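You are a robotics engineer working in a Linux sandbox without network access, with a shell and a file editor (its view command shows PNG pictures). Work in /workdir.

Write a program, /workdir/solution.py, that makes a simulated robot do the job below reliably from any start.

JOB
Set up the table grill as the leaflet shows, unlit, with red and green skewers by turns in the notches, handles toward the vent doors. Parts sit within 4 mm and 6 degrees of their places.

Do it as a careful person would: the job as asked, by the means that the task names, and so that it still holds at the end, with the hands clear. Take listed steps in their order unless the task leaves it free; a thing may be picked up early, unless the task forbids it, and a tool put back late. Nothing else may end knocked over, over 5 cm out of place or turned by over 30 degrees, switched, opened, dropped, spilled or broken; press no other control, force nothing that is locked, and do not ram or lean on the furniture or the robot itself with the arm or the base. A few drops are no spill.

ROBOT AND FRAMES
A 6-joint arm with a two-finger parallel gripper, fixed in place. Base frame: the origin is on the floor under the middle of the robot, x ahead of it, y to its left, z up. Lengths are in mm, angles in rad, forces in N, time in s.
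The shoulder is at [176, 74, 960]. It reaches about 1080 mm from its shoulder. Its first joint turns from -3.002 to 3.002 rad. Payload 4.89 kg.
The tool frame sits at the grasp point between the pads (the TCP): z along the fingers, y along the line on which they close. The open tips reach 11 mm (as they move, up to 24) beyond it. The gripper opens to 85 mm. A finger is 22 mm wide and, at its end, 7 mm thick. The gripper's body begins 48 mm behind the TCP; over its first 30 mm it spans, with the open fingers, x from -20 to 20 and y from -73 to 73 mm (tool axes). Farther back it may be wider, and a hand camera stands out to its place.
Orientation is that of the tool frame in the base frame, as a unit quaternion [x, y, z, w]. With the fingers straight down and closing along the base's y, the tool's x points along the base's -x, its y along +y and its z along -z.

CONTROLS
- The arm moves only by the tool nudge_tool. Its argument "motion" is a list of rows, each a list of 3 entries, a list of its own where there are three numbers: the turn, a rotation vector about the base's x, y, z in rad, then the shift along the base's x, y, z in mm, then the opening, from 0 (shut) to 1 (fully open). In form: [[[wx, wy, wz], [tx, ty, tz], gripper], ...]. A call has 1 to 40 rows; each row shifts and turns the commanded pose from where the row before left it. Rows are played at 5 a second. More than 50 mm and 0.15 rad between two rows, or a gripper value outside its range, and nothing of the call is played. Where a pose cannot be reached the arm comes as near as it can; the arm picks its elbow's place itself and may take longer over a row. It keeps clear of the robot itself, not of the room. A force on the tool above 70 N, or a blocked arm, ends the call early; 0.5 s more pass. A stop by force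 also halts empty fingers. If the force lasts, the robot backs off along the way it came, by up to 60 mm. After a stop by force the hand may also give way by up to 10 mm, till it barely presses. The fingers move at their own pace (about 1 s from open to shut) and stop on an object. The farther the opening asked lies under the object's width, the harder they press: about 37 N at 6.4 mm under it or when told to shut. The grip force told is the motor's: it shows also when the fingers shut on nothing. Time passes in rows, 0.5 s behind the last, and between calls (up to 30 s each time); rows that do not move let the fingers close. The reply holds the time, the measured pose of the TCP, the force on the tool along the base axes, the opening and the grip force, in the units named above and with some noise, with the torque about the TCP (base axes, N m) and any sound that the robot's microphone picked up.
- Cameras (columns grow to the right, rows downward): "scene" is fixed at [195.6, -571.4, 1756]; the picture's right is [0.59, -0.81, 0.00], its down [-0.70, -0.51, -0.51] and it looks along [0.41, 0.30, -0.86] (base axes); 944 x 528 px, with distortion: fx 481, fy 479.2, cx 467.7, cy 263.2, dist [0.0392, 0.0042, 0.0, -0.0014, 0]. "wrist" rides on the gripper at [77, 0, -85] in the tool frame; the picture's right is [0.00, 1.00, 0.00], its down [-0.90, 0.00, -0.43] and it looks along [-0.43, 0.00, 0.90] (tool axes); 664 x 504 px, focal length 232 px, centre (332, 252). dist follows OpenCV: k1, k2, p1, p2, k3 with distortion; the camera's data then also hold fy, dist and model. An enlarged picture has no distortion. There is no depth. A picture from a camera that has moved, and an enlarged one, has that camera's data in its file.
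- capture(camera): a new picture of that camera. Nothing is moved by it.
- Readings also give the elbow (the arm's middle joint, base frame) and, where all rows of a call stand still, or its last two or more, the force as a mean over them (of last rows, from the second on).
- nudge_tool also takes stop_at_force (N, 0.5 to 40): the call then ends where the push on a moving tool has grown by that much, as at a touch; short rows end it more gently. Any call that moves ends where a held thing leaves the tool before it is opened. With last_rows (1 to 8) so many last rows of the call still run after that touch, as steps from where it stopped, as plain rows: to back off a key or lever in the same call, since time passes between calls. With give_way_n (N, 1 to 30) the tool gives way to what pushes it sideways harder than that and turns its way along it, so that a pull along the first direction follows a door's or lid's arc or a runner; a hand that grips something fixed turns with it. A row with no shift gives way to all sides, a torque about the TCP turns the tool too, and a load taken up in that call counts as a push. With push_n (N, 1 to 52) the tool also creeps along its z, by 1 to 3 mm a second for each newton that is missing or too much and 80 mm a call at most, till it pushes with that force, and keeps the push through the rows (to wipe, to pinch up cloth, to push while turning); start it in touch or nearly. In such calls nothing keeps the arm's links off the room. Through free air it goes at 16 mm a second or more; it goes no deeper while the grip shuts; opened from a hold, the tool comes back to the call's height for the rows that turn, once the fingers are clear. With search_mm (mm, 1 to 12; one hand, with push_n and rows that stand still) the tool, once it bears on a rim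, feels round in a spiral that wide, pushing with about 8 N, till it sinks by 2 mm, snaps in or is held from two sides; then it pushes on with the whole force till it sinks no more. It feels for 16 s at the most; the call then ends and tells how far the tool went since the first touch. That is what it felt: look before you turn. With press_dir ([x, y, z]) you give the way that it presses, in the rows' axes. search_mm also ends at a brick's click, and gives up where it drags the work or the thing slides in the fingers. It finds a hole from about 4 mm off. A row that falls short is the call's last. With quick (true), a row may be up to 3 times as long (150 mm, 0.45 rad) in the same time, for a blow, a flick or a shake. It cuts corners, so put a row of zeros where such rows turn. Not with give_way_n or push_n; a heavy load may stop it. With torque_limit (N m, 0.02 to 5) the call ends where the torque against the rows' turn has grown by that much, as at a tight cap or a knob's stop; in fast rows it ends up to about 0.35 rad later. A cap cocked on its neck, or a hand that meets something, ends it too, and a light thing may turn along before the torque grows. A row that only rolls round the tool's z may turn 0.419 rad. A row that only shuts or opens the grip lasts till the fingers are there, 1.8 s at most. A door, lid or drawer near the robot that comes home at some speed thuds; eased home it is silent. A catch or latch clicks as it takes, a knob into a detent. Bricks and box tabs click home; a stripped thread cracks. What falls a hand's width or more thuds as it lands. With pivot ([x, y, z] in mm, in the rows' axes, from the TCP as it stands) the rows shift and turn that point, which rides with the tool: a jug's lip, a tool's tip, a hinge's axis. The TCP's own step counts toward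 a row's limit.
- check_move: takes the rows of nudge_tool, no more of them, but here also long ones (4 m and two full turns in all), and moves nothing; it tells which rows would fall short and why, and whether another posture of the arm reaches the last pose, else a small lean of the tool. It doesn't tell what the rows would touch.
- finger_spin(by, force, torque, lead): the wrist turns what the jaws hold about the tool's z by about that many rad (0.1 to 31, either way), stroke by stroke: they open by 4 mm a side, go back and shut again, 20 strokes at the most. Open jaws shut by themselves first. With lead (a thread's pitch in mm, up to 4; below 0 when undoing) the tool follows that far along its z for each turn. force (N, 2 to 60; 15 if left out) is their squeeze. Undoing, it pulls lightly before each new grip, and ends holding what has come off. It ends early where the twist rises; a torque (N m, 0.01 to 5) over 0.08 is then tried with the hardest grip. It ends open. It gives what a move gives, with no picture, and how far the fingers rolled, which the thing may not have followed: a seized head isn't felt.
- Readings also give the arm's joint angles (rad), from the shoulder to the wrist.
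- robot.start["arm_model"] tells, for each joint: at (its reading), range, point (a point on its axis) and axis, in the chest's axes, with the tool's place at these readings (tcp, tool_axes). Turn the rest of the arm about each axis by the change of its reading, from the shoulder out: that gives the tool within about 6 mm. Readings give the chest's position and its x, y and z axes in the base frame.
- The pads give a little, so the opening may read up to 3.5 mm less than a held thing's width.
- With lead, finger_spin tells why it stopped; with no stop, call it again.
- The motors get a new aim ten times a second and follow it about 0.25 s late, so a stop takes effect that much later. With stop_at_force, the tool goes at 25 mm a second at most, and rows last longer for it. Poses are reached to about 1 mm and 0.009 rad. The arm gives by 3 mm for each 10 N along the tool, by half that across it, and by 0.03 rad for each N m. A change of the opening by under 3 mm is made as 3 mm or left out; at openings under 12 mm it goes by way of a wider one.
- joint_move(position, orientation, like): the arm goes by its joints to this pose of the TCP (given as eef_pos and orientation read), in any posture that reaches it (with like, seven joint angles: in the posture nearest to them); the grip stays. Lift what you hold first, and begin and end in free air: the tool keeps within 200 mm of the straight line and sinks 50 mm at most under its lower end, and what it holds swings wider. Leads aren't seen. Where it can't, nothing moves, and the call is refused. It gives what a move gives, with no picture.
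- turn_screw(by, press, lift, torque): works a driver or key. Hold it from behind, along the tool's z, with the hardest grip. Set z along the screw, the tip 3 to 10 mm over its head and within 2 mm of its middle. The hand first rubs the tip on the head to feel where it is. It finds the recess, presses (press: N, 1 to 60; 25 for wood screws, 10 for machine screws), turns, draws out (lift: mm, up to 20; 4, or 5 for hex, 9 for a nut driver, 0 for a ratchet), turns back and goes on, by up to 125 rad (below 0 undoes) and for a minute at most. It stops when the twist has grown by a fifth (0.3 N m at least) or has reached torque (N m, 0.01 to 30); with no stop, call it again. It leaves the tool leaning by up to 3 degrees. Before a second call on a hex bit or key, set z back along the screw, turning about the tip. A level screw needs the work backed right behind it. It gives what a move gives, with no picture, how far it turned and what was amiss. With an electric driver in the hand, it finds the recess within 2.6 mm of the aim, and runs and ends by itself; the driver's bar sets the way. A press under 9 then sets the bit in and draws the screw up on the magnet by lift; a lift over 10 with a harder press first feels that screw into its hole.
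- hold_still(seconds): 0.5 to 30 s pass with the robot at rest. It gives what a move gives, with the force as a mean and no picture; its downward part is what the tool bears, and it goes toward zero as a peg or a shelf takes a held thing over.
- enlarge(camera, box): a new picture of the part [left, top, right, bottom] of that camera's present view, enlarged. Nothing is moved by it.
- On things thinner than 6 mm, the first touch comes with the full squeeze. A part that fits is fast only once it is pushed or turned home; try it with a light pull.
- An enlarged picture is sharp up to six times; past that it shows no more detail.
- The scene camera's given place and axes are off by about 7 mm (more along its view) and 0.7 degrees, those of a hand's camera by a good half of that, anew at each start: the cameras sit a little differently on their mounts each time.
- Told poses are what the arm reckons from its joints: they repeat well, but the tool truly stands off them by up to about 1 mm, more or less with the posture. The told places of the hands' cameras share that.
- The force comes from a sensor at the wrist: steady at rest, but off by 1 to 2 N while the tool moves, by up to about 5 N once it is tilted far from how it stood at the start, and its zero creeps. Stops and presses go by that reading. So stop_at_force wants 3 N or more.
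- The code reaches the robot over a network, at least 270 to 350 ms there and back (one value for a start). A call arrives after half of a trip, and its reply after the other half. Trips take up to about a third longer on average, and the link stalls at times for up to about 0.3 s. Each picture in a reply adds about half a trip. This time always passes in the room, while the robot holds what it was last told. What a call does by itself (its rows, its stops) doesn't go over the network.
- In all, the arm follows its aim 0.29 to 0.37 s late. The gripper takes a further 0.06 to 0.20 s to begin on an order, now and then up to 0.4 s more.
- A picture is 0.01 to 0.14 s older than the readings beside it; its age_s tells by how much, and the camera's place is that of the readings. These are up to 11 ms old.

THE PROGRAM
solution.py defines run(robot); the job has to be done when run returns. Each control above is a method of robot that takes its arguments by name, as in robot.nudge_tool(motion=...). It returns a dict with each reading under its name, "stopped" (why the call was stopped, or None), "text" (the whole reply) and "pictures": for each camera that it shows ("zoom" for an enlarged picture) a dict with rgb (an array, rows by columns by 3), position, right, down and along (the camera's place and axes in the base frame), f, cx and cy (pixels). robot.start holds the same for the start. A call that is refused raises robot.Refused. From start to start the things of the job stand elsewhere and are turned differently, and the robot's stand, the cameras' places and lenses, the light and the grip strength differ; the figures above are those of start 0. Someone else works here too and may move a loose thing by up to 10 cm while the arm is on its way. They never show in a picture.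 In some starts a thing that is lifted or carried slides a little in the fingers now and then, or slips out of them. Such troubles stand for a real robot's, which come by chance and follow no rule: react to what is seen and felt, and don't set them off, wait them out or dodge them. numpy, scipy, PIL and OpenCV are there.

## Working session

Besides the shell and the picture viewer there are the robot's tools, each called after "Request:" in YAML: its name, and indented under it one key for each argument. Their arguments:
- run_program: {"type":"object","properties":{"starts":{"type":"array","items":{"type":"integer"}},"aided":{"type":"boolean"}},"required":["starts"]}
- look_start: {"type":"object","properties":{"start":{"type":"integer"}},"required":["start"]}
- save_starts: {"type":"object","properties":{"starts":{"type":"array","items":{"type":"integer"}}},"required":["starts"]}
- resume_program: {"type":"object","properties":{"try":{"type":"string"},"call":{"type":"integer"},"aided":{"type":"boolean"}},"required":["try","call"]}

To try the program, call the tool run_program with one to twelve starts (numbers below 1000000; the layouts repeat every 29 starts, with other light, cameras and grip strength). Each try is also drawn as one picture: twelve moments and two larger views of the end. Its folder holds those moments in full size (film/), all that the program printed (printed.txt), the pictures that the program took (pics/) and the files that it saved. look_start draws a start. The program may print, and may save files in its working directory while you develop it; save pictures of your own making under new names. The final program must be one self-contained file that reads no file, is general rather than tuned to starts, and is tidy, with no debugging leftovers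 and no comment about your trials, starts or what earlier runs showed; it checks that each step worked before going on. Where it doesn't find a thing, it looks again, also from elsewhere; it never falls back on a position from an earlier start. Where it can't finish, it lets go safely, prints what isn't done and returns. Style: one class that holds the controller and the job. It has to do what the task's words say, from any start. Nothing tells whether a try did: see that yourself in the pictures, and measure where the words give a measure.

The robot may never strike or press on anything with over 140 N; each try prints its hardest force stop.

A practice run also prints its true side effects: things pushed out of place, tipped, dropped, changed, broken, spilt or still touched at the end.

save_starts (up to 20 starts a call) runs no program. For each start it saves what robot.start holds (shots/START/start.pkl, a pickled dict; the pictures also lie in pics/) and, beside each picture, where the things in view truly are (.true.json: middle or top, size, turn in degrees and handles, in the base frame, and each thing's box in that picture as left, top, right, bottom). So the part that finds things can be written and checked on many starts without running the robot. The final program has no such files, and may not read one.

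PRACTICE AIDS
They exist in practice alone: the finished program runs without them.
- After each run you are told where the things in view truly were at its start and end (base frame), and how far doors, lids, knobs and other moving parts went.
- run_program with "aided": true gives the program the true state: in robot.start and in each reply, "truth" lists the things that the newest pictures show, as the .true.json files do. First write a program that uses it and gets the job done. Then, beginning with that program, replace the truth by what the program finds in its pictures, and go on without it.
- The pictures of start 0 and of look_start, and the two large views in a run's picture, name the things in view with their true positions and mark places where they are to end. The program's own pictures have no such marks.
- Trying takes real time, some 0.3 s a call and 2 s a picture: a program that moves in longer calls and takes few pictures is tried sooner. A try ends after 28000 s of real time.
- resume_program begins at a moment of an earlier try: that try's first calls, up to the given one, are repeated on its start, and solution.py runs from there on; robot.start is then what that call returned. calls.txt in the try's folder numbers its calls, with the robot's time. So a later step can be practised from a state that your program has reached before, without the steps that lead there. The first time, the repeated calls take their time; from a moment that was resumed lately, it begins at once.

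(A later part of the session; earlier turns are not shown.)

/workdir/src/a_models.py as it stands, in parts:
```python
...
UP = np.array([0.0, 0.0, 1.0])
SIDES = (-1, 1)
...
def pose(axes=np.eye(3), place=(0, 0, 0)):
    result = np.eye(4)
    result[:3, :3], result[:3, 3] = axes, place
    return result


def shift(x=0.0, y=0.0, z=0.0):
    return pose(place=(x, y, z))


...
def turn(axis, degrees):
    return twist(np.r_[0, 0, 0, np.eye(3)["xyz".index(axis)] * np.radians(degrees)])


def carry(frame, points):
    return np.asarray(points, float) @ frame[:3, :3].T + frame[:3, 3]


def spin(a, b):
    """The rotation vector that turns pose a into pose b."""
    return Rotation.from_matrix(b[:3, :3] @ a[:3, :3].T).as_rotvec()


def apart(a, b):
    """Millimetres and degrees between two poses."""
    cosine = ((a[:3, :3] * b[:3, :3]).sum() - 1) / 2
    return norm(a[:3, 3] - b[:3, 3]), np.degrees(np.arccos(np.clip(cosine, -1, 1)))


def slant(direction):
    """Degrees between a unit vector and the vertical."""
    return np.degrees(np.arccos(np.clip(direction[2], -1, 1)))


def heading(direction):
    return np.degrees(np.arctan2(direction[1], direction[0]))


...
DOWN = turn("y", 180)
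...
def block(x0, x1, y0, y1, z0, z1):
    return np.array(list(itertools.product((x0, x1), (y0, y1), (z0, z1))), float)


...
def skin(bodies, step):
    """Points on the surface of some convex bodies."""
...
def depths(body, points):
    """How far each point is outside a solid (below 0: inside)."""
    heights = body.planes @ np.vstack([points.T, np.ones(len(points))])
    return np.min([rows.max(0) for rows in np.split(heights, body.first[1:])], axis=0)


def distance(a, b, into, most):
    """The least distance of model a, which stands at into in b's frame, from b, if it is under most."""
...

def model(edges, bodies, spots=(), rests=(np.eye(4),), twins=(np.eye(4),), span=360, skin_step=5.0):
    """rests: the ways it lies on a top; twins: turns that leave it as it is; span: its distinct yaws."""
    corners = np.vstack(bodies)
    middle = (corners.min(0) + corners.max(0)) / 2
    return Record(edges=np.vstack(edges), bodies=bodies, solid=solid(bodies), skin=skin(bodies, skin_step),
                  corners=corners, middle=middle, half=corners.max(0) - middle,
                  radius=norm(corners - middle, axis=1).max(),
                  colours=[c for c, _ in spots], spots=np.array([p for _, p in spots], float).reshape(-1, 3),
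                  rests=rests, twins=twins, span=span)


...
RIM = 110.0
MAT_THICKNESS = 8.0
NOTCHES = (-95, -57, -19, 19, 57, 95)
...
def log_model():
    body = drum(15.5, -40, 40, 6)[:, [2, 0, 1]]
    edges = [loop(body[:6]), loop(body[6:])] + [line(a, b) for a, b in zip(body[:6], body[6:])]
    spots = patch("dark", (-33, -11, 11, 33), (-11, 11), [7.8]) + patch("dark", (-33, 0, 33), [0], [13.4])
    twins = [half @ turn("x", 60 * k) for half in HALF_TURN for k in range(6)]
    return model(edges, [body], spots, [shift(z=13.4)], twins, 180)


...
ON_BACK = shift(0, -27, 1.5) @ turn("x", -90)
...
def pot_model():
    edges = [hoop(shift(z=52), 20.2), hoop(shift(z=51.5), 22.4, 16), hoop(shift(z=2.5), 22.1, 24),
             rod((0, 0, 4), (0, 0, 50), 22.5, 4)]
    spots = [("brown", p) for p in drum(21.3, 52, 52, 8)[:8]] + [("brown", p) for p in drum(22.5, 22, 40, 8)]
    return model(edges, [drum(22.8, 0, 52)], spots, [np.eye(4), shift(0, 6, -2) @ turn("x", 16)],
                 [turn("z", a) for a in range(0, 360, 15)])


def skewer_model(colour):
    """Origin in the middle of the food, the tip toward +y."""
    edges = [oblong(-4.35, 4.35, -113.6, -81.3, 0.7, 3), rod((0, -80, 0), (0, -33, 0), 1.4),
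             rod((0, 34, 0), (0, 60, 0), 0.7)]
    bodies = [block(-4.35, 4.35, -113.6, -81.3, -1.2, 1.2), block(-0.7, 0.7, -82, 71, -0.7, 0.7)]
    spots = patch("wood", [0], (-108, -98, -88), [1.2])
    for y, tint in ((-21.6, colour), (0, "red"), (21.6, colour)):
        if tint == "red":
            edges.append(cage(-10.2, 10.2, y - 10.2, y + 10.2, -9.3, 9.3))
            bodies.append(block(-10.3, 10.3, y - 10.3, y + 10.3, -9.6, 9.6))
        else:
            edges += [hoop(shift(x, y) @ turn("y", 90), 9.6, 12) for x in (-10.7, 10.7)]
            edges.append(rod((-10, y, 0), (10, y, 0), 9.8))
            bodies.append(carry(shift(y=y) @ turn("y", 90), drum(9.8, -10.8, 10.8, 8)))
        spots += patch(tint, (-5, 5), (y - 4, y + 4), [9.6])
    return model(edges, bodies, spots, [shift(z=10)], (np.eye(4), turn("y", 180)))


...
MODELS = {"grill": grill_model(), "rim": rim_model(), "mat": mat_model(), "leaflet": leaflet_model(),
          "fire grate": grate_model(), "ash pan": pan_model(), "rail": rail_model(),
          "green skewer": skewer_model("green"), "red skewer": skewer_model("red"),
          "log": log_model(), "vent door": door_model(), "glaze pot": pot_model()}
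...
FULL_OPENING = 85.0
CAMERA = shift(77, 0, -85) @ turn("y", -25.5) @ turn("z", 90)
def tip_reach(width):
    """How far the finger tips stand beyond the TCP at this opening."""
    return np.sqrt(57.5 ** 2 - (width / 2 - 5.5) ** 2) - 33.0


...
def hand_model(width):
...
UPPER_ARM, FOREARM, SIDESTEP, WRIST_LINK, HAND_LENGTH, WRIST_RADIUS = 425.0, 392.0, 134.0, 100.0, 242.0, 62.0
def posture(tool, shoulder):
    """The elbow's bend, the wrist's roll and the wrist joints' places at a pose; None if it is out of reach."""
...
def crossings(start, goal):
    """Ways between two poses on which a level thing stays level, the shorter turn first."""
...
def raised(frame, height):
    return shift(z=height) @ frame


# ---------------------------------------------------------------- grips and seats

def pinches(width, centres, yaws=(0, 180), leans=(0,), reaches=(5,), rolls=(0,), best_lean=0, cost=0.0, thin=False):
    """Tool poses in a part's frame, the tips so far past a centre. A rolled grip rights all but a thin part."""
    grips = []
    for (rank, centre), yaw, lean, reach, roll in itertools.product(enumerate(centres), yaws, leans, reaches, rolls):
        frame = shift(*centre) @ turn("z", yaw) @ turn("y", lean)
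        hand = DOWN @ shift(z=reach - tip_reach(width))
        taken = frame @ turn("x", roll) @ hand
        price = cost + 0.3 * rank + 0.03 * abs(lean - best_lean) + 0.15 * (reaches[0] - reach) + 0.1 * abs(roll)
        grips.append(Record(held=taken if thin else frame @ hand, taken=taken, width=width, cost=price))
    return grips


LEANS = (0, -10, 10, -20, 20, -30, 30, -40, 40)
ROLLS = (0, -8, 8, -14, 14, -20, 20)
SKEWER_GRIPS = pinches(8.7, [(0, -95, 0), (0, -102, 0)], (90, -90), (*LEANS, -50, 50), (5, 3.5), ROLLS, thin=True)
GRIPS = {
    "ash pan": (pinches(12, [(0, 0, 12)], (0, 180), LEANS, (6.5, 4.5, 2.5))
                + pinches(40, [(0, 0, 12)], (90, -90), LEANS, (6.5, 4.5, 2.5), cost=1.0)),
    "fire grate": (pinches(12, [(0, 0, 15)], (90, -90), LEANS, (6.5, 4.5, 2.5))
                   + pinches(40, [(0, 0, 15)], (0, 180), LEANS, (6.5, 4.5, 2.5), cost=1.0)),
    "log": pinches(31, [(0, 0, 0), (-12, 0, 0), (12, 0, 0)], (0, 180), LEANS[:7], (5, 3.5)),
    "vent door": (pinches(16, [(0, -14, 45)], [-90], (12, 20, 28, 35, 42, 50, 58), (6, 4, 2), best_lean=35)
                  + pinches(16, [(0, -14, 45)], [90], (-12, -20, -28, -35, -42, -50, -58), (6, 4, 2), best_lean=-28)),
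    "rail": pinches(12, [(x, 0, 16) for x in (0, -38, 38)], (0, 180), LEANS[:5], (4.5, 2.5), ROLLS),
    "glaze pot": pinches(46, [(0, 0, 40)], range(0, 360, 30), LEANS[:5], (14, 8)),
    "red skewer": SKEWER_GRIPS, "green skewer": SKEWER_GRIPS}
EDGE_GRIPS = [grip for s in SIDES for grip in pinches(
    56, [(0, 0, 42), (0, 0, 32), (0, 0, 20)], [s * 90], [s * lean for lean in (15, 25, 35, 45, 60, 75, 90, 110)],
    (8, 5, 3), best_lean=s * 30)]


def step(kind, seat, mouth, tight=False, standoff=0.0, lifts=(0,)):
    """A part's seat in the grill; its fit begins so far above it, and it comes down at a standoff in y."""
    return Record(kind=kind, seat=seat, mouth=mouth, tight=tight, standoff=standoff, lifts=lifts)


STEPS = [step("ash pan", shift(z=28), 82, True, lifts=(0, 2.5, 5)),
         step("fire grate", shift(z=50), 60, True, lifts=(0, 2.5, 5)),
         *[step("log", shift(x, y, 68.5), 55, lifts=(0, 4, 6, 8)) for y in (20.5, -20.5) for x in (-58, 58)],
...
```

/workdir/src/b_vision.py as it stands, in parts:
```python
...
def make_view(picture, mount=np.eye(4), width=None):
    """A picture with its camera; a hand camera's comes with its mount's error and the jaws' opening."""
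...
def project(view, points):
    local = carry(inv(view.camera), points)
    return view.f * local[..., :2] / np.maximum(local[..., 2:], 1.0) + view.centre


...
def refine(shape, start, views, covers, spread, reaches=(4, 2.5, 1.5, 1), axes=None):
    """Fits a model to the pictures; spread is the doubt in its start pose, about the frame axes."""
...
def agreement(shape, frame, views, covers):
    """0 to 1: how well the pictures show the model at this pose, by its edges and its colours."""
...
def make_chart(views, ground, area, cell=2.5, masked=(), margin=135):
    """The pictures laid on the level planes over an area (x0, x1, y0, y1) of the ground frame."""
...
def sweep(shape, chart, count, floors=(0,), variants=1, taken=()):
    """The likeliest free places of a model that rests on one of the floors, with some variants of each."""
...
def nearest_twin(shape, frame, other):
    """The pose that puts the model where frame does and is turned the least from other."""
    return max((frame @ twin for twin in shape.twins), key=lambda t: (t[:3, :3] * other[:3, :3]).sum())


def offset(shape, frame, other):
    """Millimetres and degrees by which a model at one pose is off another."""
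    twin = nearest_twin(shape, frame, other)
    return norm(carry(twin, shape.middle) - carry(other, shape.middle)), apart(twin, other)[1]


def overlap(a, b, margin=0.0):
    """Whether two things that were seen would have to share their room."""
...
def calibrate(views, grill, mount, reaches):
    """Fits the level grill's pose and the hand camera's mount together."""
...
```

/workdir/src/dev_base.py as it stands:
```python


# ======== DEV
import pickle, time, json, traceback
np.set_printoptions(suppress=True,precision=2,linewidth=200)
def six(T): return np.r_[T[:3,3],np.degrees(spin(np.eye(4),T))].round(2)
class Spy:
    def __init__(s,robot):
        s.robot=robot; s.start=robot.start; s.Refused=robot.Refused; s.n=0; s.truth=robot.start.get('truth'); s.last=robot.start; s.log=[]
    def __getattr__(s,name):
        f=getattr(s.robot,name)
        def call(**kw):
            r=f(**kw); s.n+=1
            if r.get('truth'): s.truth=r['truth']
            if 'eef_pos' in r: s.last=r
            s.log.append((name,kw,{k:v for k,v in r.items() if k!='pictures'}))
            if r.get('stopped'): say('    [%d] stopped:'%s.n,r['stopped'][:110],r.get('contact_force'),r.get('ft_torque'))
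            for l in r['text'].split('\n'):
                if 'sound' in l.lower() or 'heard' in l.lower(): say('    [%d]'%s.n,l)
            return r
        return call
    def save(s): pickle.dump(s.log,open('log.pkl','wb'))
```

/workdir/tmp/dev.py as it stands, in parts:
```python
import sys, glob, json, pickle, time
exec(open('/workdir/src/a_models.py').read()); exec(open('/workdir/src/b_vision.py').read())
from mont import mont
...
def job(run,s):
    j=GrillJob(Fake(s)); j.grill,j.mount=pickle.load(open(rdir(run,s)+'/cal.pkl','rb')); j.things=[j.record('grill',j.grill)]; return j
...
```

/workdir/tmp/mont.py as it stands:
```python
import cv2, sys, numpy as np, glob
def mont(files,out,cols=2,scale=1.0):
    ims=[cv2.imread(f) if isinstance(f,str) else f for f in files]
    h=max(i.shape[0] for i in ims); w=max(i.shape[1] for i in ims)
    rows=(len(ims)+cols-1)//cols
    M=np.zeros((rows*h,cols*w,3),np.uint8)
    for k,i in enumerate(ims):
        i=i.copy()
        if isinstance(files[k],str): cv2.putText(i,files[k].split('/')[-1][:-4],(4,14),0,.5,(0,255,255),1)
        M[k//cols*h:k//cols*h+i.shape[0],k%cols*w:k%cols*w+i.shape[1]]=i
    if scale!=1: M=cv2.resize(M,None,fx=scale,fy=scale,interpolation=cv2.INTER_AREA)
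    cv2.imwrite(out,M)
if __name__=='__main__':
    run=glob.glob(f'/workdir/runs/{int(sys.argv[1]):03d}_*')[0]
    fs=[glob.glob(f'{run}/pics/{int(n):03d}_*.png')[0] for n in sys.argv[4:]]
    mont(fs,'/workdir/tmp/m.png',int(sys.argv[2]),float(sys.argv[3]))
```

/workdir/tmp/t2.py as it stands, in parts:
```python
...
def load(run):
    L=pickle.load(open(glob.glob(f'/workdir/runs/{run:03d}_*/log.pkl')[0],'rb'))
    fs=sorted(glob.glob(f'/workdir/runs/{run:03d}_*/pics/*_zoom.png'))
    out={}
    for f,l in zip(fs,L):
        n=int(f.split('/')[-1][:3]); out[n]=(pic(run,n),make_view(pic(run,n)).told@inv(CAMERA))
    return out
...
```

View /workdir/tmp/m.png

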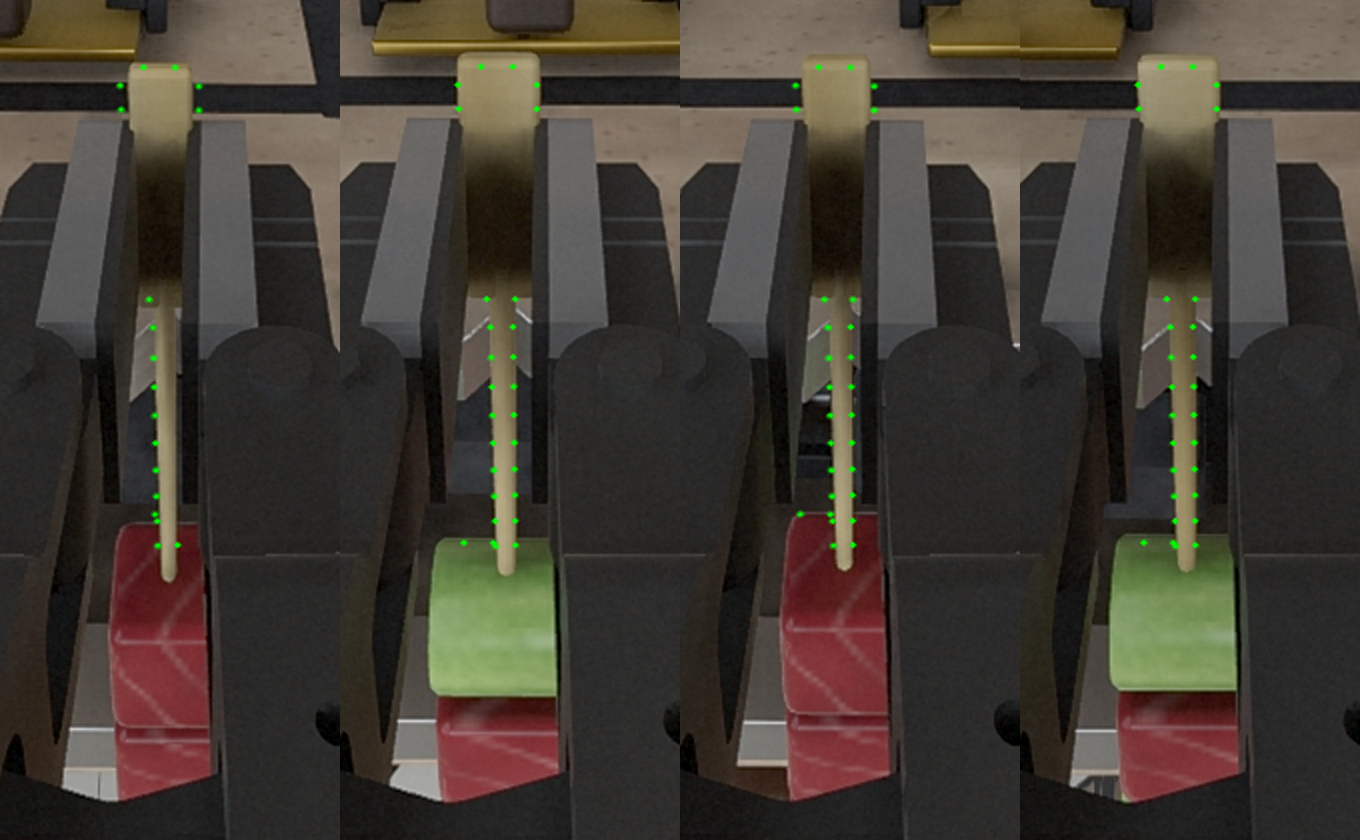

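```bash
cd /workdir && cp -r src src_old1 && python3 - <<'EOF'
import re
p='src/a_models.py'; s=open(p).read()
def rep(a,b):
    global s
    assert s.count(a)==1,(a,s.count(a)); s=s.replace(a,b)
rep('''def model(edges, bodies, spots=(), rests=(np.eye(4),), twins=(np.eye(4),), span=360, skin_step=5.0):
    """rests: the ways it lies on a top; twins: turns that leave it as it is; span: its distinct yaws."""''',
'''def model(edges, bodies, spots=(), rests=(np.eye(4),), twins=(np.eye(4),), span=360, axle=None, skin_step=5.0):
    """rests: the ways it lies on a top; twins: turns that leave it as it is; span: its distinct yaws;
    axle: the axis of a thing that looks much the same from all round."""''')
rep("rests=rests, twins=twins, span=span)","rests=rests, twins=twins, span=span, axle=axle)")
rep("[shift(z=13.4)], twins, 180)","[shift(z=13.4)], twins, 180, axle=0)")
rep('''[turn("z", a) for a in range(0, 360, 15)])''','''[turn("z", a) for a in range(0, 360, 15)], axle=2)''')
rep('''(np.eye(4), turn("y", 180)))''','''(np.eye(4), turn("y", 180)), axle=1)''')
i=s.index("# ---------------------------------------------------------------- grips and seats")
s=s[:i]+'''# ---------------------------------------------------------------- grips and seats

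def pinches(width, centres, yaws=(0, 180), leans=(0,), reaches=(5,), rolls=(0,), best_lean=0, cost=0.0, gentle=False):
    """Tool poses in a part's frame, the tips so far past a centre. A rolled grip turns the part as it shuts."""
    grips = []
    for (rank, centre), yaw, lean, reach, roll in itertools.product(enumerate(centres), yaws, leans, reaches, rolls):
        frame = shift(*centre) @ turn("z", yaw) @ turn("y", lean)
        hand = DOWN @ shift(z=reach - tip_reach(width))
        price = cost + 0.3 * rank + 0.03 * abs(lean - best_lean) + 0.15 * (reaches[0] - reach) + 0.1 * abs(roll)
        grips.append(Record(taken=frame @ turn("x", roll) @ hand, held=frame @ hand, width=width, gentle=gentle,
                            cost=price))
    return grips


LEANS = (0, -10, 10, -20, 20, -30, 30, -40, 40)
ROLLS = (0, -8, 8, -14, 14, -20, 20)
SKEWER_GRIPS = pinches(9, [(0, -95, 0), (0, -102, 0)], (90, -90), (*LEANS, -50, 50), (5, 3.5), gentle=True)
GRIPS = {
    "ash pan": (pinches(12, [(0, 0, 12)], (0, 180), LEANS, (6.5, 4.5, 2.5))
                + pinches(40, [(0, 0, 12)], (90, -90), LEANS, (6.5, 4.5, 2.5), cost=1.0)),
    "fire grate": (pinches(12, [(0, 0, 15)], (90, -90), LEANS, (6.5, 4.5, 2.5))
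                   + pinches(40, [(0, 0, 15)], (0, 180), LEANS, (6.5, 4.5, 2.5), cost=1.0)),
    "log": (pinches(31, [(0, 0, 0), (-12, 0, 0), (12, 0, 0)], (0, 180), LEANS[:7], (3.5,))
            + pinches(80, [(0, 0, 0)], (90, -90), LEANS, cost=2.0)),
    "vent door": (pinches(16, [(0, -15.5, 45)], [-90], (12, 20, 28, 35, 42, 50, 58), (6, 4, 2), best_lean=35)
                  + pinches(16, [(0, -15.5, 45)], [90], (-12, -20, -28, -35, -42, -50, -58), (6, 4, 2), best_lean=-28)),
    "rail": pinches(12, [(x, 0, 16) for x in (0, -38, 38)], (0, 180), LEANS[:5], (4.5, 2.5), ROLLS),
    "glaze pot": pinches(46, [(0, 0, 40)], range(0, 360, 30), LEANS[:5], (14, 8)),
    "red skewer": SKEWER_GRIPS, "green skewer": SKEWER_GRIPS}
EDGE_GRIPS = [grip for s in SIDES for grip in pinches(
    56, [(0, 0, 42), (0, 0, 32), (0, 0, 20)], [s * 90], [s * lean for lean in (15, 25, 35, 45, 60, 75, 90, 110)],
    (8, 5, 3), best_lean=s * 30)]


def stage(kind, seat, mouth, tight=False, standoff=0.0, lifts=(0,), margins=(5, 3, 2)):
    """A part's seat in the grill. Its fit begins so far above it, it comes down at a standoff in y,
    and it may be let go at one of the lifts, the fingers opening by one of the margins."""
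    return Record(kind=kind, seat=seat, mouth=mouth, tight=tight, standoff=standoff, lifts=lifts, margins=margins)


BASE = [stage("ash pan", shift(z=28), 82, True, lifts=(0, 2.5, 5)),
        stage("fire grate", shift(z=50), 60, True, lifts=(0, 2.5, 5))]
FUEL = [stage("log", shift(x, y, 68.5), 55, lifts=(0, 2, 4, 6), margins=(1.5,))
        for y in (20.5, -20.5) for x in (-58, 58)]
TRIM = [*[stage("vent door", shift(x, -80.2, 25.5), 36.5, True, -10) for x in (-60, 60)],
        *[stage("rail", shift(0, y, 100), 10, True) for y in (46.5, -46.5)],
        stage("glaze pot", shift(0, 107.4, 65.7), 20, True, 6),
        *[stage(("red skewer", "green skewer")[k % 2], shift(x, 0, 115), 14) for k, x in enumerate(NOTCHES)]]
STEPS = BASE + FUEL + TRIM
'''
open(p,'w').write(s)

p='src/b_vision.py'; s=open(p).read()
rep('''    twin = nearest_twin(shape, frame, other)
    return norm(carry(twin, shape.middle) - carry(other, shape.middle)), apart(twin, other)[1]''',
'''    twin = nearest_twin(shape, frame, other)
    degrees = apart(twin, other)[1]
    if shape.axle is not None:
        degrees = np.degrees(np.arccos(np.clip(twin[:3, shape.axle] @ other[:3, shape.axle], -1, 1)))
    return norm(carry(twin, shape.middle) - carry(other, shape.middle)), degrees''')
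open(p,'w').write(s)
EOF
cat > src/c_job.py <<'EOF'


# ---------------------------------------------------------------- the job

CRUISE, SKIM = RIM + 42, 75.0
WORKPLACE = (-570, 540, -270, 270)
SEEN = 0.3
NUDGES = [(0, 0), (0, -0.8), (0, 0.8), (0.8, 0), (-0.8, 0)]
SETBACKS_ALLOWED = 7


class GrillJob:
    """Controls the arm and works through the leaflet. A setback raises RuntimeError and the step starts anew."""

    def __init__(self, robot):
        self.robot = robot
        start = robot.start
        self.shoulder = np.array(start["chest position"], float) + start["arm_model"]["point"][0]
        self.lens = make_view(start["pictures"]["wrist"])
        self.mount, self.biases = np.eye(4), [np.zeros(3)]
        self.opening = FULL_OPENING
        self.grill = self.held = None
        self.things, self.failed = [], []
        self.sides = itertools.cycle((0, -30, 30))
        self.note(start)

    # ------------------------------------------------------------ moving

    def note(self, reply):
        self.reading = np.array(reply["eef_pos"], float)
        self.tool = pose(Rotation.from_quat(reply["orientation"]).as_matrix(),
                         self.reading + np.mean(self.biases, axis=0))
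        self.width, self.squeeze = reply["gripper_width"], reply["gripper_force"]
        return reply.get("stopped")

    def rows(self, start, path, pace):
        """Rows along a path of poses, pace mm long at the most."""
        rows = []
        for a, b in zip([start, *path], path):
            turned, moved = spin(a, b), b[:3, 3] - a[:3, 3]
            count = int(max(norm(turned) / 0.14, norm(moved) / pace)) + 1
            rows += [[(turned / count).tolist(), (moved / count).tolist(), self.opening / FULL_OPENING]] * count
        return rows

    def play(self, rows, **options):
        """Plays rows; tells why they were stopped, if they were."""
        for first in range(0, len(rows), 40):
            stopped = self.note(self.robot.nudge_tool(motion=rows[first:first + 40], **options))
            if self.held and (self.width < self.held.grip.width - 5 or self.squeeze < 1):
                kind, self.held = self.held.thing.kind, None
                raise RuntimeError(f"the {kind} slipped out of the fingers")
            if stopped:
                return stopped
        return None

    def move(self, *path, pace=45.0):
        stopped = self.play(self.rows(self.tool, [*path, path[-1]], pace))
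        if stopped or apart(self.tool, path[-1])[0] > 8:
            raise RuntimeError(f"the arm didn't get there ({stopped})")

    def set_jaws(self, opening):
        self.opening = float(np.clip(opening, 0, FULL_OPENING))
        self.play(self.rows(self.tool, [self.tool] * 2, 1))

    def settle(self, goal, tolerance, point=(0, 0, 0)):
        """Moves to a pose near by, until a point of the tool frame is that close to its place."""
        for _ in range(5):
            miss = carry(goal, point) - carry(self.tool, point)
            if norm(miss[:2]) < tolerance and abs(miss[2]) < 1.5 and apart(goal, self.tool)[1] < 0.6 * tolerance:
                return
            self.move(goal, pace=20)

    def lower(self, *legs, force=6.0):
        """Goes straight down by legs of (mm, mm a row) until it touches; tells whether it did."""
        rows = [row for depth, pace in legs if abs(depth) > 0.2
                for row in self.rows(self.tool, [raised(self.tool, -depth)], pace)]
        return bool(self.play(rows, stop_at_force=force))

    def headroom(self, points):
        """How far points must rise to pass over the loose parts and, where they are near it, the grill."""
        if self.grill is None:
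            return 0.0
        x, y, z = carry(inv(self.grill), points).T
        beside = np.hypot(np.maximum(np.abs(x) - 140, 0), np.maximum(np.abs(y - 10) - 130, 0))
        return (np.interp(beside, (40, 110), (CRUISE, SKIM)) - z).max()

    def route(self, start, goal, held=None):
        """Poses that lead over everything from start to goal, or None."""
        hand = hand_model(round(held.grip.width if held else FULL_OPENING))
        loads = [(hand, np.eye(4))] + ([(held.thing.shape, held.frame)] if held else [])
        points = np.vstack([carry(frame, np.vstack([body.corners, body.skin[::8]])) for body, frame in loads])
        tall = [thing for thing in self.things if thing.kind == "leaflet"]
        for extra, way in itertools.product((0, 70), crossings(start, goal)):
            way = [raised(p, max(0, extra + self.headroom(carry(p, points)))) for p in way]
            if all(self.wrist_room(p) > 0 for p in way[1:]) and \
                    all(self.gap(body, p @ frame, tall) > 12 for p in way[1::2] for body, frame in loads):
                return way
        return None

    def travel(self, goal):
        """Goes up, across and down to a pose."""
        legs = [self.route(self.tool, goal, self.held)]
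        if legs[0] is None and self.grill is not None:
            hub = self.grill @ shift(0, -60, CRUISE + 90) @ turn("z", 90) @ DOWN
            legs = [self.route(self.tool, hub, self.held), self.route(hub, goal, self.held)]
        if None in legs:
            raise RuntimeError("no way leads there")
        way = [p for leg in legs for p in leg]
        spills = self.held is not None and self.held.thing.kind == "glaze pot"
        self.move(way[0], *way, way[-1], goal, pace=20 if spills else 42)

    # ------------------------------------------------------------ room to move

    def gap(self, body, frame, things):
        """The least distance between a body at this pose and the things, up to 15 mm."""
        least = 15.0
        for thing in things:
            if least > 0:
                least = distance(body, thing.shape, inv(thing.frame) @ frame, least)
        return least

    def wrist_room(self, tool):
        """How far the wrist stays from the table, the grill and the leaflet; below 0 out of reach."""
        arm = posture(tool, self.shoulder)
        if arm is None or self.grill is None:
            return -1.0 if arm is None else np.inf
        return min([arm.joints[:, 2].min() - self.grill[2, 3]] + [
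            depths(thing.shape.solid, carry(inv(thing.frame), arm.joints)).min()
            for thing in self.things if thing.kind in ("grill", "leaflet")]) - WRIST_RADIUS - 10

    def room(self, tool, opening, things):
        """How far the hand and the wrist stay from the table and the things; below 0 out of reach."""
        hand, wrist = hand_model(round(opening)), self.wrist_room(tool)
        if wrist < 0:
            return wrist
        above_table = carry(tool, hand.corners)[:, 2].min() - self.grill[2, 3] + MAT_THICKNESS
        return min(wrist, above_table, self.gap(hand, tool, things))

    def parts(self):
        return [thing for thing in self.things if thing.kind in GRIPS]

    def others(self, *left_out):
        return [thing for thing in self.things if not any(thing is other for other in left_out)]

    def missing(self):
        """For each kind, how many parts have no known place."""
        return {kind: sum(s.kind == kind for s in STEPS) - sum(t.kind == kind for t in self.things) for kind in GRIPS}

    # ------------------------------------------------------------ looking

    def photo(self, points):
        """A picture of the hand camera, enlarged to these points."""
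        size = np.array(self.lens.rgb.shape[1::-1], float)
        self.lens.camera = self.tool @ CAMERA @ self.mount
        pixels = np.clip(project(self.lens, points), 0, size)
        half = size / 2 * np.clip(((np.ptp(pixels, axis=0) + 24) / size).max(), 0.2, 1)
        middle = np.clip((pixels.min(0) + pixels.max(0)) / 2, half, size - half)
        if half[0] > 0.45 * size[0]:
            picture = self.robot.capture(camera="wrist")["pictures"]["wrist"]
        else:
            box = np.r_[middle - half, middle + half].round().astype(int).tolist()
            picture = self.robot.enlarge(camera="wrist", box=box)["pictures"]["zoom"]
        view = make_view(picture, self.mount, self.width)
        self.biases = [*self.biases[-7:], view.tool[:3, 3] - self.reading]
        self.tool = view.tool.copy()
        return view

    def look(self, target, radius, away, side=0, zenith=15):
        """Looks at a place from the robot's side, or so many degrees round from it."""
        toward = heading(self.shoulder - target) + side
        choices = itertools.product((0, -15, 15, -30, 30, -60, 60), (0, 12, -12, 24, 36), (1, 0.85, 1.2))
        for round_by, more, scale in sorted(choices, key=lambda c: abs(c[0]) / 3 + abs(c[1]) + 60 * abs(c[2] - 1)):
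            eye = shift(*target) @ turn("z", toward + round_by) @ turn("y", zenith + more) @ shift(z=away * scale)
            tool = eye @ turn("z", -90) @ turn("x", 180) @ inv(CAMERA)
            if posture(raised(tool, 10), self.shoulder) and (
                    self.grill is None or self.room(tool, FULL_OPENING, self.things) > 14):
                self.travel(tool)
                if self.opening < FULL_OPENING:
                    self.set_jaws(FULL_OPENING)
                return self.photo(carry(eye, block(-radius, radius, -radius, radius, 0, 0) - away * scale * UP))
        raise RuntimeError("found no place to look from")

    def look_round(self, grill, outlooks, radius=150):
        """Looks at the grill from outlooks of (degrees round from its front, degrees from above, distance)."""
        front = heading(-grill[:3, 1]) - heading(self.shoulder - grill[:3, 3])
        return [self.look(carry(grill, (0, 0, 80)), radius, away, front + side, zenith)
                for side, zenith, away in outlooks]

    def covers(self, *left_out):
        return [(thing.shape.solid, thing.frame, 0.3) for thing in self.others(*left_out) if thing.kind != "leaflet"]

    def record(self, kind, frame):
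        return Record(kind=kind, shape=MODELS[kind], frame=frame, step=None, sure=False, score=1.0)

    def find_grill(self):
        """Finds the grill from afar, looking again from elsewhere while that fails."""
        picture = self.robot.start["pictures"]["scene"]
        for attempt in range(4):
            chart = make_chart([make_view(picture)], np.eye(4), (0, 1100, -1000, 1000), 6)
            guess = sweep(MODELS["rim"], chart, attempt // 2 + 1, (710, 750, 790))[-1].frame
            target = np.r_[guess[:2, 3], 860]
            if self.measure_grill(target):
                return
            self.look(carry(turn("z", (-45, 45)[attempt % 2]), target), 260, 400)
            picture = self.robot.capture(camera="scene")["pictures"]["scene"]
        raise RuntimeError("didn't find the grill")

    def measure_grill(self, target):
        """Fits the grill near a place, and the hand camera's mount with it; tells whether it is there."""
        views = [self.look(target, 260, 400, side, 20) for side in (-35, 35)]
        chart = make_chart(views, shift(*target[:2]), (-120, 120, -120, 120), 4, margin=160)
        grill = sweep(MODELS["rim"], chart, 1, range(674, 830, 8))[0].frame
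        grill = refine(MODELS["rim"], grill, views, [], (9, 9, 9, 1e-3, 1e-3, 5), (9, 6, 4, 3))
        views += self.look_round(grill, ((75, 25, 300), (0, 55, 270), (-75, 25, 300), (0, 0, 300)))
        grill, mount = calibrate(views, grill, self.mount, (9, 9, 7, 5, 4, 3, 2, 1.5, 1, 1))
        if agreement(MODELS["grill"], grill, views[2:], []) < 0.5:
            return False
        placed = [thing for thing in self.things if thing.step]
        for thing in placed:
            thing.frame = grill @ inv(self.grill) @ thing.frame
        self.grill, self.mount, self.things = grill, mount, [self.record("grill", grill), *placed]
        return True

    def sight_grill(self, views, covers):
        """Where the grill stands as seen from these views, which takes out the arm's own error."""
        return refine(MODELS["grill"], self.grill, views, covers, (1, 1, 0.4, 0.03, 0.03, 0.25), (2.5, 1.5, 1, 1))

    def outlines(self):
        return [(thing.shape.bodies, thing.frame) for thing in self.things if thing.kind in ("grill", "leaflet")]

    def survey(self):
        """Looks the whole workplace over and finds what is not yet in its seat."""
        side = next(self.sides)
        self.take_stock([self.look(carry(self.grill, (x, -10, 0)), 290, 430, side, zenith)
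                         for x, zenith in ((380, 4), (170, 22), (-40, 4), (-250, 22), (-400, 10))])

    def take_stock(self, views):
        self.things = [thing for thing in self.things if thing.step or thing.kind not in GRIPS]
        for kind, area in (("mat", (-120, 120, -120, 120)), ("leaflet", (-450, 450, 170, 450))):
            if not any(thing.kind == kind for thing in self.things):
                chart = make_chart(views, self.grill, area, 6, self.outlines(), 480)
                frame = sweep(MODELS[kind], chart, 1)[0].frame
                frame = refine(MODELS[kind], frame, views, self.covers(), (9, 9, 0.1, 0.01, 0.01, 3), (12, 8, 5, 3, 2))
                self.things.append(self.record(kind, frame))
        chart = make_chart(views, self.grill, WORKPLACE, 2.5, self.outlines())
        for thing in self.detect(chart, self.missing(), (0, -MAT_THICKNESS), self.parts(), SEEN):
            thing.sure = self.level(thing) and thing.score > 0.5
            self.things.append(thing)

    def search_grill(self, kind):
        """Looks for a lost part in, on and close by the grill."""
        views = self.look_round(self.grill, ((-60, 15, 300), (0, 0, 300), (60, 15, 300)), 200)
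        chart = make_chart(views, self.grill, (-190, 190, -130, 150), 2.5)
        known = [thing for thing in self.things if thing.kind == kind]
        self.things += self.detect(chart, {kind: self.missing()[kind]}, (0, 55, 82, RIM, RIM + 12), known, 0.45)

    def detect(self, chart, wanted, floors, known, least):
        """Up to so many things of each kind that the chart shows besides the known ones, the surest first."""
        def best(limit):
            found = []
            for thing in sorted(guesses, key=lambda guess: -guess.score):
                if thing.score > limit and sum(other.kind == thing.kind for other in found) < wanted[thing.kind] \
                        and not any(overlap(thing, other) for other in known + found):
                    found.append(thing)
            return found

        guesses, covers = [], self.covers()
        for kind in [kind for kind in MODELS if wanted.get(kind)]:
            shape = MODELS[kind]
            for guess in sweep(shape, chart, wanted[kind] + 2, floors, 2 + len(shape.rests), known + best(0.62)):
                frame = refine(shape, guess.frame, chart.views, covers, (4, 4, 5, 8, 8, 6), (5, 3, 2, 1.5, 1))
                thing = self.record(kind, frame)
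                thing.score = guess.score ** 0.25 * agreement(shape, frame, chart.views, covers) ** 0.75
                guesses.append(thing)
        return best(least)

    def level(self, thing):
        """Lays a thing's pose flat on the board if it is all but so; tells whether it is."""
        shape = thing.shape
        frame = max((thing.frame @ twin for twin in shape.twins), key=lambda twin: twin[2, 2] - 1e-3 * twin[0, 0])
        thing.frame, rest = frame, shape.rests[0]
        flat = shift(*frame[:2, 3], self.grill[2, 3]) @ turn("z", heading(frame[:3, 0])) @ rest
        if thing.kind == "vent door" or norm(carry(flat, shape.corners) - carry(frame, shape.corners), axis=1).max() > 5:
            return False
        thing.frame = flat
        return True

    def fit(self, thing, views, starts, spread, axes=None):
        """The best of the fits from several start poses, the first of which is the likeliest, and its agreement."""
        covers = self.covers(thing)
        frames = [refine(thing.shape, start, views, covers, spread, axes=axes) for start in starts]
        scores = [agreement(thing.shape, frame, views, covers) for frame in frames]
        best = int(np.argmax(np.array(scores) - 0.04 * (np.arange(len(frames)) > 0)))
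        return frames[best], scores[best]

    def locate(self, thing):
        """Fits a thing anew from two sides, and gives those views; forgets it if it isn't there."""
        shape = thing.shape
        middle = carry(thing.frame, shape.middle)
        views = [self.look(middle, shape.radius + 45, 150 + shape.radius, side, 25) for side in (-45, 45)]
        self.things = self.others(thing)
        x, y, _ = carry(inv(self.grill), middle)
        chart = make_chart(views, self.grill, (x - 40, x + 40, y - 40, y + 40), 2.0)
        floors = {0, -MAT_THICKNESS, max(0, round(carry(inv(self.grill) @ thing.frame, shape.corners)[:, 2].min()))}
        starts = [thing.frame] + [guess.frame for guess in sweep(shape, chart, 2, floors, 8, self.parts())]
        thing.frame, thing.score = self.fit(thing, views, starts, (4, 4, 4, 8, 8, 6))
        if thing.score < 0.36:
            raise RuntimeError(f"the {thing.kind} isn't where it was")
        self.things.append(thing)
        self.level(thing)
        thing.sure = True
        return views

    def seated(self, thing, step, views, most=2.8):
        """Whether the pictures show a thing within so many mm of a step's seat, and turned as little."""
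        grill = self.sight_grill(views, self.covers())
        seat = nearest_twin(thing.shape, grill @ step.seat, thing.frame)
        starts = [seat] + [seat @ shift(*5.0 * side * way) for way in np.eye(3)[:2] for side in SIDES]
        lean = 2 if step.kind == "vent door" else 0.1
        frame, score = self.fit(thing, views, starts, (3, 3, 0.1 + lean / 4, lean, 0.1, 3), pose(grill[:3, :3], seat[:3, 3]))
        if len(views) > 1:
            frame, score = self.fit(thing, views, [frame, raised(seat, 5), thing.frame], (2, 2, 1, 1, 1, 2))
        mm, degrees = offset(thing.shape, frame, seat)
        thing.frame, thing.score = self.grill @ inv(grill) @ frame, score
        thing.step = step if score > 0.3 and mm < most and degrees < most + 1.8 else None
        return thing.step is not None

    # ------------------------------------------------------------ planning

    def leeway(self, tool, width, things, margins, heights):
        """The opening that leaves the most room on the way up from a pose, and that room."""
        best = Record(room=0.0, opening=None)
        for margin in margins:
            opening, room = min(width + 2 * margin, FULL_OPENING), margin + 0.0
            for height in heights:
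                if room > best.room:
                    room = min(room, self.room(raised(tool, height), opening, things))
            if room > best.room:
                best = Record(room=room, opening=opening)
        return best

    def strain(self, tool, height):
        """The cost of a pose from which the tool must be able to rise so far."""
        arm = posture(tool, self.shoulder)
        if arm is None or posture(raised(tool, height), self.shoulder) is None or slant(-tool[:3, 2]) > 72:
            return np.inf
        return 0.25 * abs(arm.roll) + 3 * max(0.0, abs(arm.roll) - 2.6) + 5 * max(0.0, abs(arm.bend - 1.5) - 0.9)

    def plan(self, thing, grips, goals, others):
        """The cheapest grip that takes a thing and lets it go at one of the goals, or None."""
        @functools.lru_cache(maxsize=None)
        def entry(index):
            grip = grips[index]
            tool = thing.frame @ grip.taken
            way = self.leeway(tool, grip.width, others, (7, 4.5, 3), (0, 12, 30, 60))
            if way.room > 1:
                way.room = min(way.room, self.room(tool, grip.width, others) + 1,
                               2 * self.gap(hand_model(round(way.opening)), tool, [thing]))
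            return way

        options = []
        for index, grip in enumerate(grips):
            tool = thing.frame @ grip.taken
            price = grip.cost + self.strain(tool, 80)
            price += sum(2 / (1 + max(apart(tool, other)) / 10) for other in self.failed)
            if price < np.inf:
                options += [(price + goal.cost + self.strain(goal.frame @ grip.held, goal.rise), index, goal)
                            for goal in goals]
        best = Record(cost=1e9, squeeze=0.0, grip=None)
        for price, index, goal in sorted(options, key=lambda option: option[0]):
            if price + 0.7 + 0.8 * best.squeeze > best.cost:
                break
            grip, way_in = grips[index], entry(index)
            for lift in goal.lifts if way_in.room > 1.2 else ():
                if price + 5 / way_in.room + 0.8 * best.squeeze > best.cost:
                    break
                way_out = self.leeway(raised(goal.frame @ grip.held, lift), grip.width, others, goal.margins, (0, 12, 35))
                squeeze = 5 / max(way_out.room, 1e-3) + 0.25 * lift
                cost = price + 5 / way_in.room + squeeze
                if way_out.room > 1.2 and cost < best.cost and goal.usable() and self.route(
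                        thing.frame @ grip.taken, goal.frame @ grip.held, self.hold(thing, grip)):
                    best = Record(cost=cost, squeeze=squeeze, grip=grip, goal=goal, lift=lift, entry=way_in, exit=way_out)
        return best if best.grip else None

    def hold(self, thing, grip, opening=None):
        return Record(thing=thing, grip=grip, frame=inv(grip.held), origin=thing.frame, opening=opening)

    def seating(self, thing, step, others):
        """A plan that takes a thing to a step's seat, or None."""
        goals = [Record(frame=self.grill @ step.seat @ twin, rise=step.mouth + 30, lifts=step.lifts, margins=step.margins,
                        cost=0.0, usable=lambda: True) for twin in thing.shape.twins if twin[2, 2] > 0.99]
        return self.plan(thing, GRIPS[thing.kind], goals, others)

    def staging(self, thing, step, others):
        """A plan that lays a thing on a free place from which it can be taken better, or None."""
        shape, grips, around = thing.shape, GRIPS[thing.kind], range(0, 360, 30)
        standing = [other for other in others if other.kind != "mat"]
        spots = [self.grill @ shift(x, y) for x in (-340, -240, 240, 340) for y in (-120, -25, 70)]
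        spots = [spot for spot in spots if self.gap(MODELS["glaze pot"], spot, standing) > 14]
        goals = []

        def offer(spots, yaws, release, rest, cost, checked=True):
            for spot, yaw in itertools.product(spots, yaws):
                landed = self.record(thing.kind, spot @ turn("z", yaw) @ rest)
                if self.gap(shape, raised(landed.frame, 12), others) > 10:
                    usable = functools.partial(self.seating, landed, step, others) if checked else lambda: True
                    goals.append(Record(frame=spot @ turn("z", yaw) @ release, landed=landed.frame, rise=60, lifts=(0,),
                                        margins=(5, 3, 2), cost=cost, usable=functools.lru_cache(maxsize=None)(usable)))

        if thing.kind == "vent door":
            grips = EDGE_GRIPS + grips
            for lean in (50, 40, 32, 25):
                offer(spots, around, shift(0, -27, 0.8) @ turn("x", -lean), ON_BACK, (50 - lean) / 15)
            offer(spots, around, ON_BACK, ON_BACK, 2)
            offer(spots, (-30, 0, 30), shape.rests[0], shape.rests[0], 12, checked=False)
        else:
            offer(spots, around, shape.rests[0], shape.rests[0], 0.5)
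        if thing.kind in ("ash pan", "fire grate"):
            offer([raised(self.grill, RIM)], (90, -90), np.eye(4), np.eye(4), 0)
        return self.plan(thing, grips, goals, others)

    def swinging(self, thing, step, others):
        """A stroke of the narrow fingers that swings a skewer's handle round to where it can be taken, or None."""
        strokes = []
        for side, degrees, yaw, lean in itertools.product(SIDES, (25, 35, 45), (0, 180), LEANS[:5]):
            beside = shift(-side * 20, -97, -5.5) @ turn("z", yaw) @ turn("y", lean) @ DOWN @ shift(z=-tip_reach(4))
            path = [thing.frame @ turn("z", side * a) @ beside for a in np.linspace(0, degrees + 3, 6)]
            room = min(self.room(raised(tool, height), 4, others) for tool in path[::5] for height in (0, 12, 30, 60))
            landed = self.record(thing.kind, thing.frame @ turn("z", side * degrees))
            if room > 1.5 and self.gap(thing.shape, raised(landed.frame, 5), others) > 2:
                cost = self.strain(path[0], 80) + self.strain(path[-1], 80) + 5 / room + 0.02 * abs(lean)
                strokes.append(Record(cost=cost + 0.02 * degrees, path=path, landed=landed))
        for stroke in sorted(strokes, key=lambda stroke: stroke.cost):
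            plan = self.seating(stroke.landed, step, others) if stroke.cost < np.inf else None
            if plan and plan.entry.room > 3:
                return stroke
        return None

    # ------------------------------------------------------------ handling

    def approach(self, thing, tool, opening):
        """Checks from above that a thing is still there and brings the fingers down to a pose in its frame."""
        shape = thing.shape
        self.failed.append(thing.frame @ tool)
        self.travel(raised(thing.frame @ tool, 65))
        if self.opening < FULL_OPENING:
            self.set_jaws(FULL_OPENING)
        view = self.photo(carry(thing.frame, shape.corners))
        frame, score = self.fit(thing, [view], [thing.frame], (2.5, 2.5, 0.5, 0.5, 0.5, 2.5))
        thing.sure = False
        if score < 0.3 or offset(shape, frame, thing.frame)[0] > 5:
            self.failed.pop()
            raise RuntimeError(f"the {thing.kind} has moved")
        thing.frame, goal = frame, frame @ tool
        self.set_jaws(opening)
        self.settle(raised(goal, 42), 1.0)
        self.lower((self.tool[2, 3] - goal[2, 3], 5))
        if self.tool[2, 3] > goal[2, 3] + 2.5:
            raise RuntimeError(f"the fingers touched something on the way to the {thing.kind}")

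    def pick(self, thing, plan):
        """Takes a thing and lifts it a little. Food is held just firmly enough."""
        grip = plan.grip
        self.approach(thing, grip.taken, plan.entry.opening)
        self.set_jaws(grip.width - 1.5 if grip.gentle else 0)
        while grip.gentle and self.squeeze < 3.2 and self.opening > grip.width - 3:
            self.set_jaws(self.opening - 0.4)
        if not -5 < self.width - grip.width < 2.5 or self.squeeze < 2:
            self.set_jaws(plan.entry.opening)
            raise RuntimeError(f"the fingers didn't get the {thing.kind}")
        self.failed.pop()
        self.things, self.held = self.others(thing), self.hold(thing, grip, plan.entry.opening)
        self.move(raised(self.tool, 25), pace=9)

    def regard(self, seat=None):
        """Sees how the thing sits in the fingers, unless they hide it, and where the grill stands from here."""
        held = self.held
        points = carry(self.tool @ held.frame, held.thing.shape.corners)
        view = self.photo(points if seat is None else np.vstack([points, carry(seat, block(-70, 70, -40, 40, 0, 30))]))
        if not held.grip.gentle:
            pads = view.tool @ shift(z=tip_reach(held.grip.width) - 6)
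            slides = [(x, z, a) for x, z in ((0, 0), (0, 5), (-5, 0), (5, 0)) for a in (0, -8, 8)]
            starts = [pads @ shift(x, 0, z) @ turn("y", a) @ inv(pads) @ view.tool @ held.frame for x, z, a in slides]
            frame, score = self.fit(held.thing, [view], starts, (2, 0.3, 2, 0.5, 3, 0.5), pads)
            if score > 0.25:
                held.frame = inv(view.tool) @ frame
        covers = [(held.thing.shape.solid, view.tool @ held.frame, -1.0), *self.covers()]
        grill = self.sight_grill([view], covers)
        self.grill_seen = seat is None or agreement(MODELS["grill"], grill, [view], covers) > 0.1
        if not self.grill_seen:
            raise RuntimeError("the grill isn't where it was")
        return grill

    def insert(self, step, plan):
        """Brings the held thing over its seat, aims by sight and lowers it by touch."""
        local = inv(self.grill) @ plan.goal.frame
        aside = pose(place=self.grill[:3, 1] * step.standoff)
        self.travel(raised(aside @ plan.goal.frame @ inv(self.held.frame), step.mouth + 14))
        for dx, dy in NUDGES:
            for _ in range(3):
                seat = self.regard(plan.goal.frame) @ shift(dx, dy) @ local
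                goal = seat @ inv(self.held.frame)
                above = raised(aside @ goal, step.mouth + 6)
                mm, degrees = apart(self.tool, above)
                self.move(above, pace=20)
                if mm < 3 and degrees < 1 or not step.tight:
                    break
            self.settle(raised(goal, step.mouth + 3), 0.35 if step.tight else 0.6, self.held.frame[:3, 3])
            depth = self.tool[2, 3] - goal[2, 3] + (-plan.lift if plan.lift and step.tight else 2)
            first = min(depth, 7) if step.tight else 0
            last = min(depth - first, 5 if step.tight else 5 + plan.lift)
            self.lower((first, 1.5), (depth - first - last, 5), (last, 1.5), force=5)
            if self.tool[2, 3] - goal[2, 3] < plan.lift + 2.5:
                return
            self.move(raised(goal, step.mouth + 6), pace=10)
        raise RuntimeError(f"the {step.kind} doesn't go in")

    def set_down(self, frame):
        """Lays the held thing down by touch."""
        self.travel(raised(frame @ inv(self.held.frame), 30))
        self.regard()
        self.lower((self.tool[2, 3] - (frame @ inv(self.held.frame))[2, 3] - 24, 5))
        self.move(raised(frame @ inv(self.held.frame), 24), pace=15)
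        self.lower((18, 4), (6, 1.5), force=4)

    def release(self, opening):
        """Opens the fingers and takes them up and away."""
        thing = self.held.thing
        thing.frame, thing.sure, self.held = self.tool @ self.held.frame, False, None
        self.things.append(thing)
        self.set_jaws(opening)
        self.lower((-18, 5))
        self.move(raised(self.tool, max(45, self.grill[2, 3] + RIM + 30 - self.tool[2, 3])), pace=20)
        self.set_jaws(FULL_OPENING)

    # ------------------------------------------------------------ the steps

    def place(self, thing, step, plan):
        self.pick(thing, plan)
        self.insert(step, plan)
        self.release(plan.exit.opening)
        self.seated(thing, step, [self.photo(carry(thing.frame, 1.5 * thing.shape.corners))])

    def lay_ready(self, thing, plan):
        self.pick(thing, plan)
        self.set_down(plan.goal.frame)
        self.release(plan.exit.opening)
        thing.frame = plan.goal.landed

    def swing(self, thing, stroke):
        path = [inv(thing.frame) @ tool for tool in stroke.path]
        self.approach(thing, path[0], 4)
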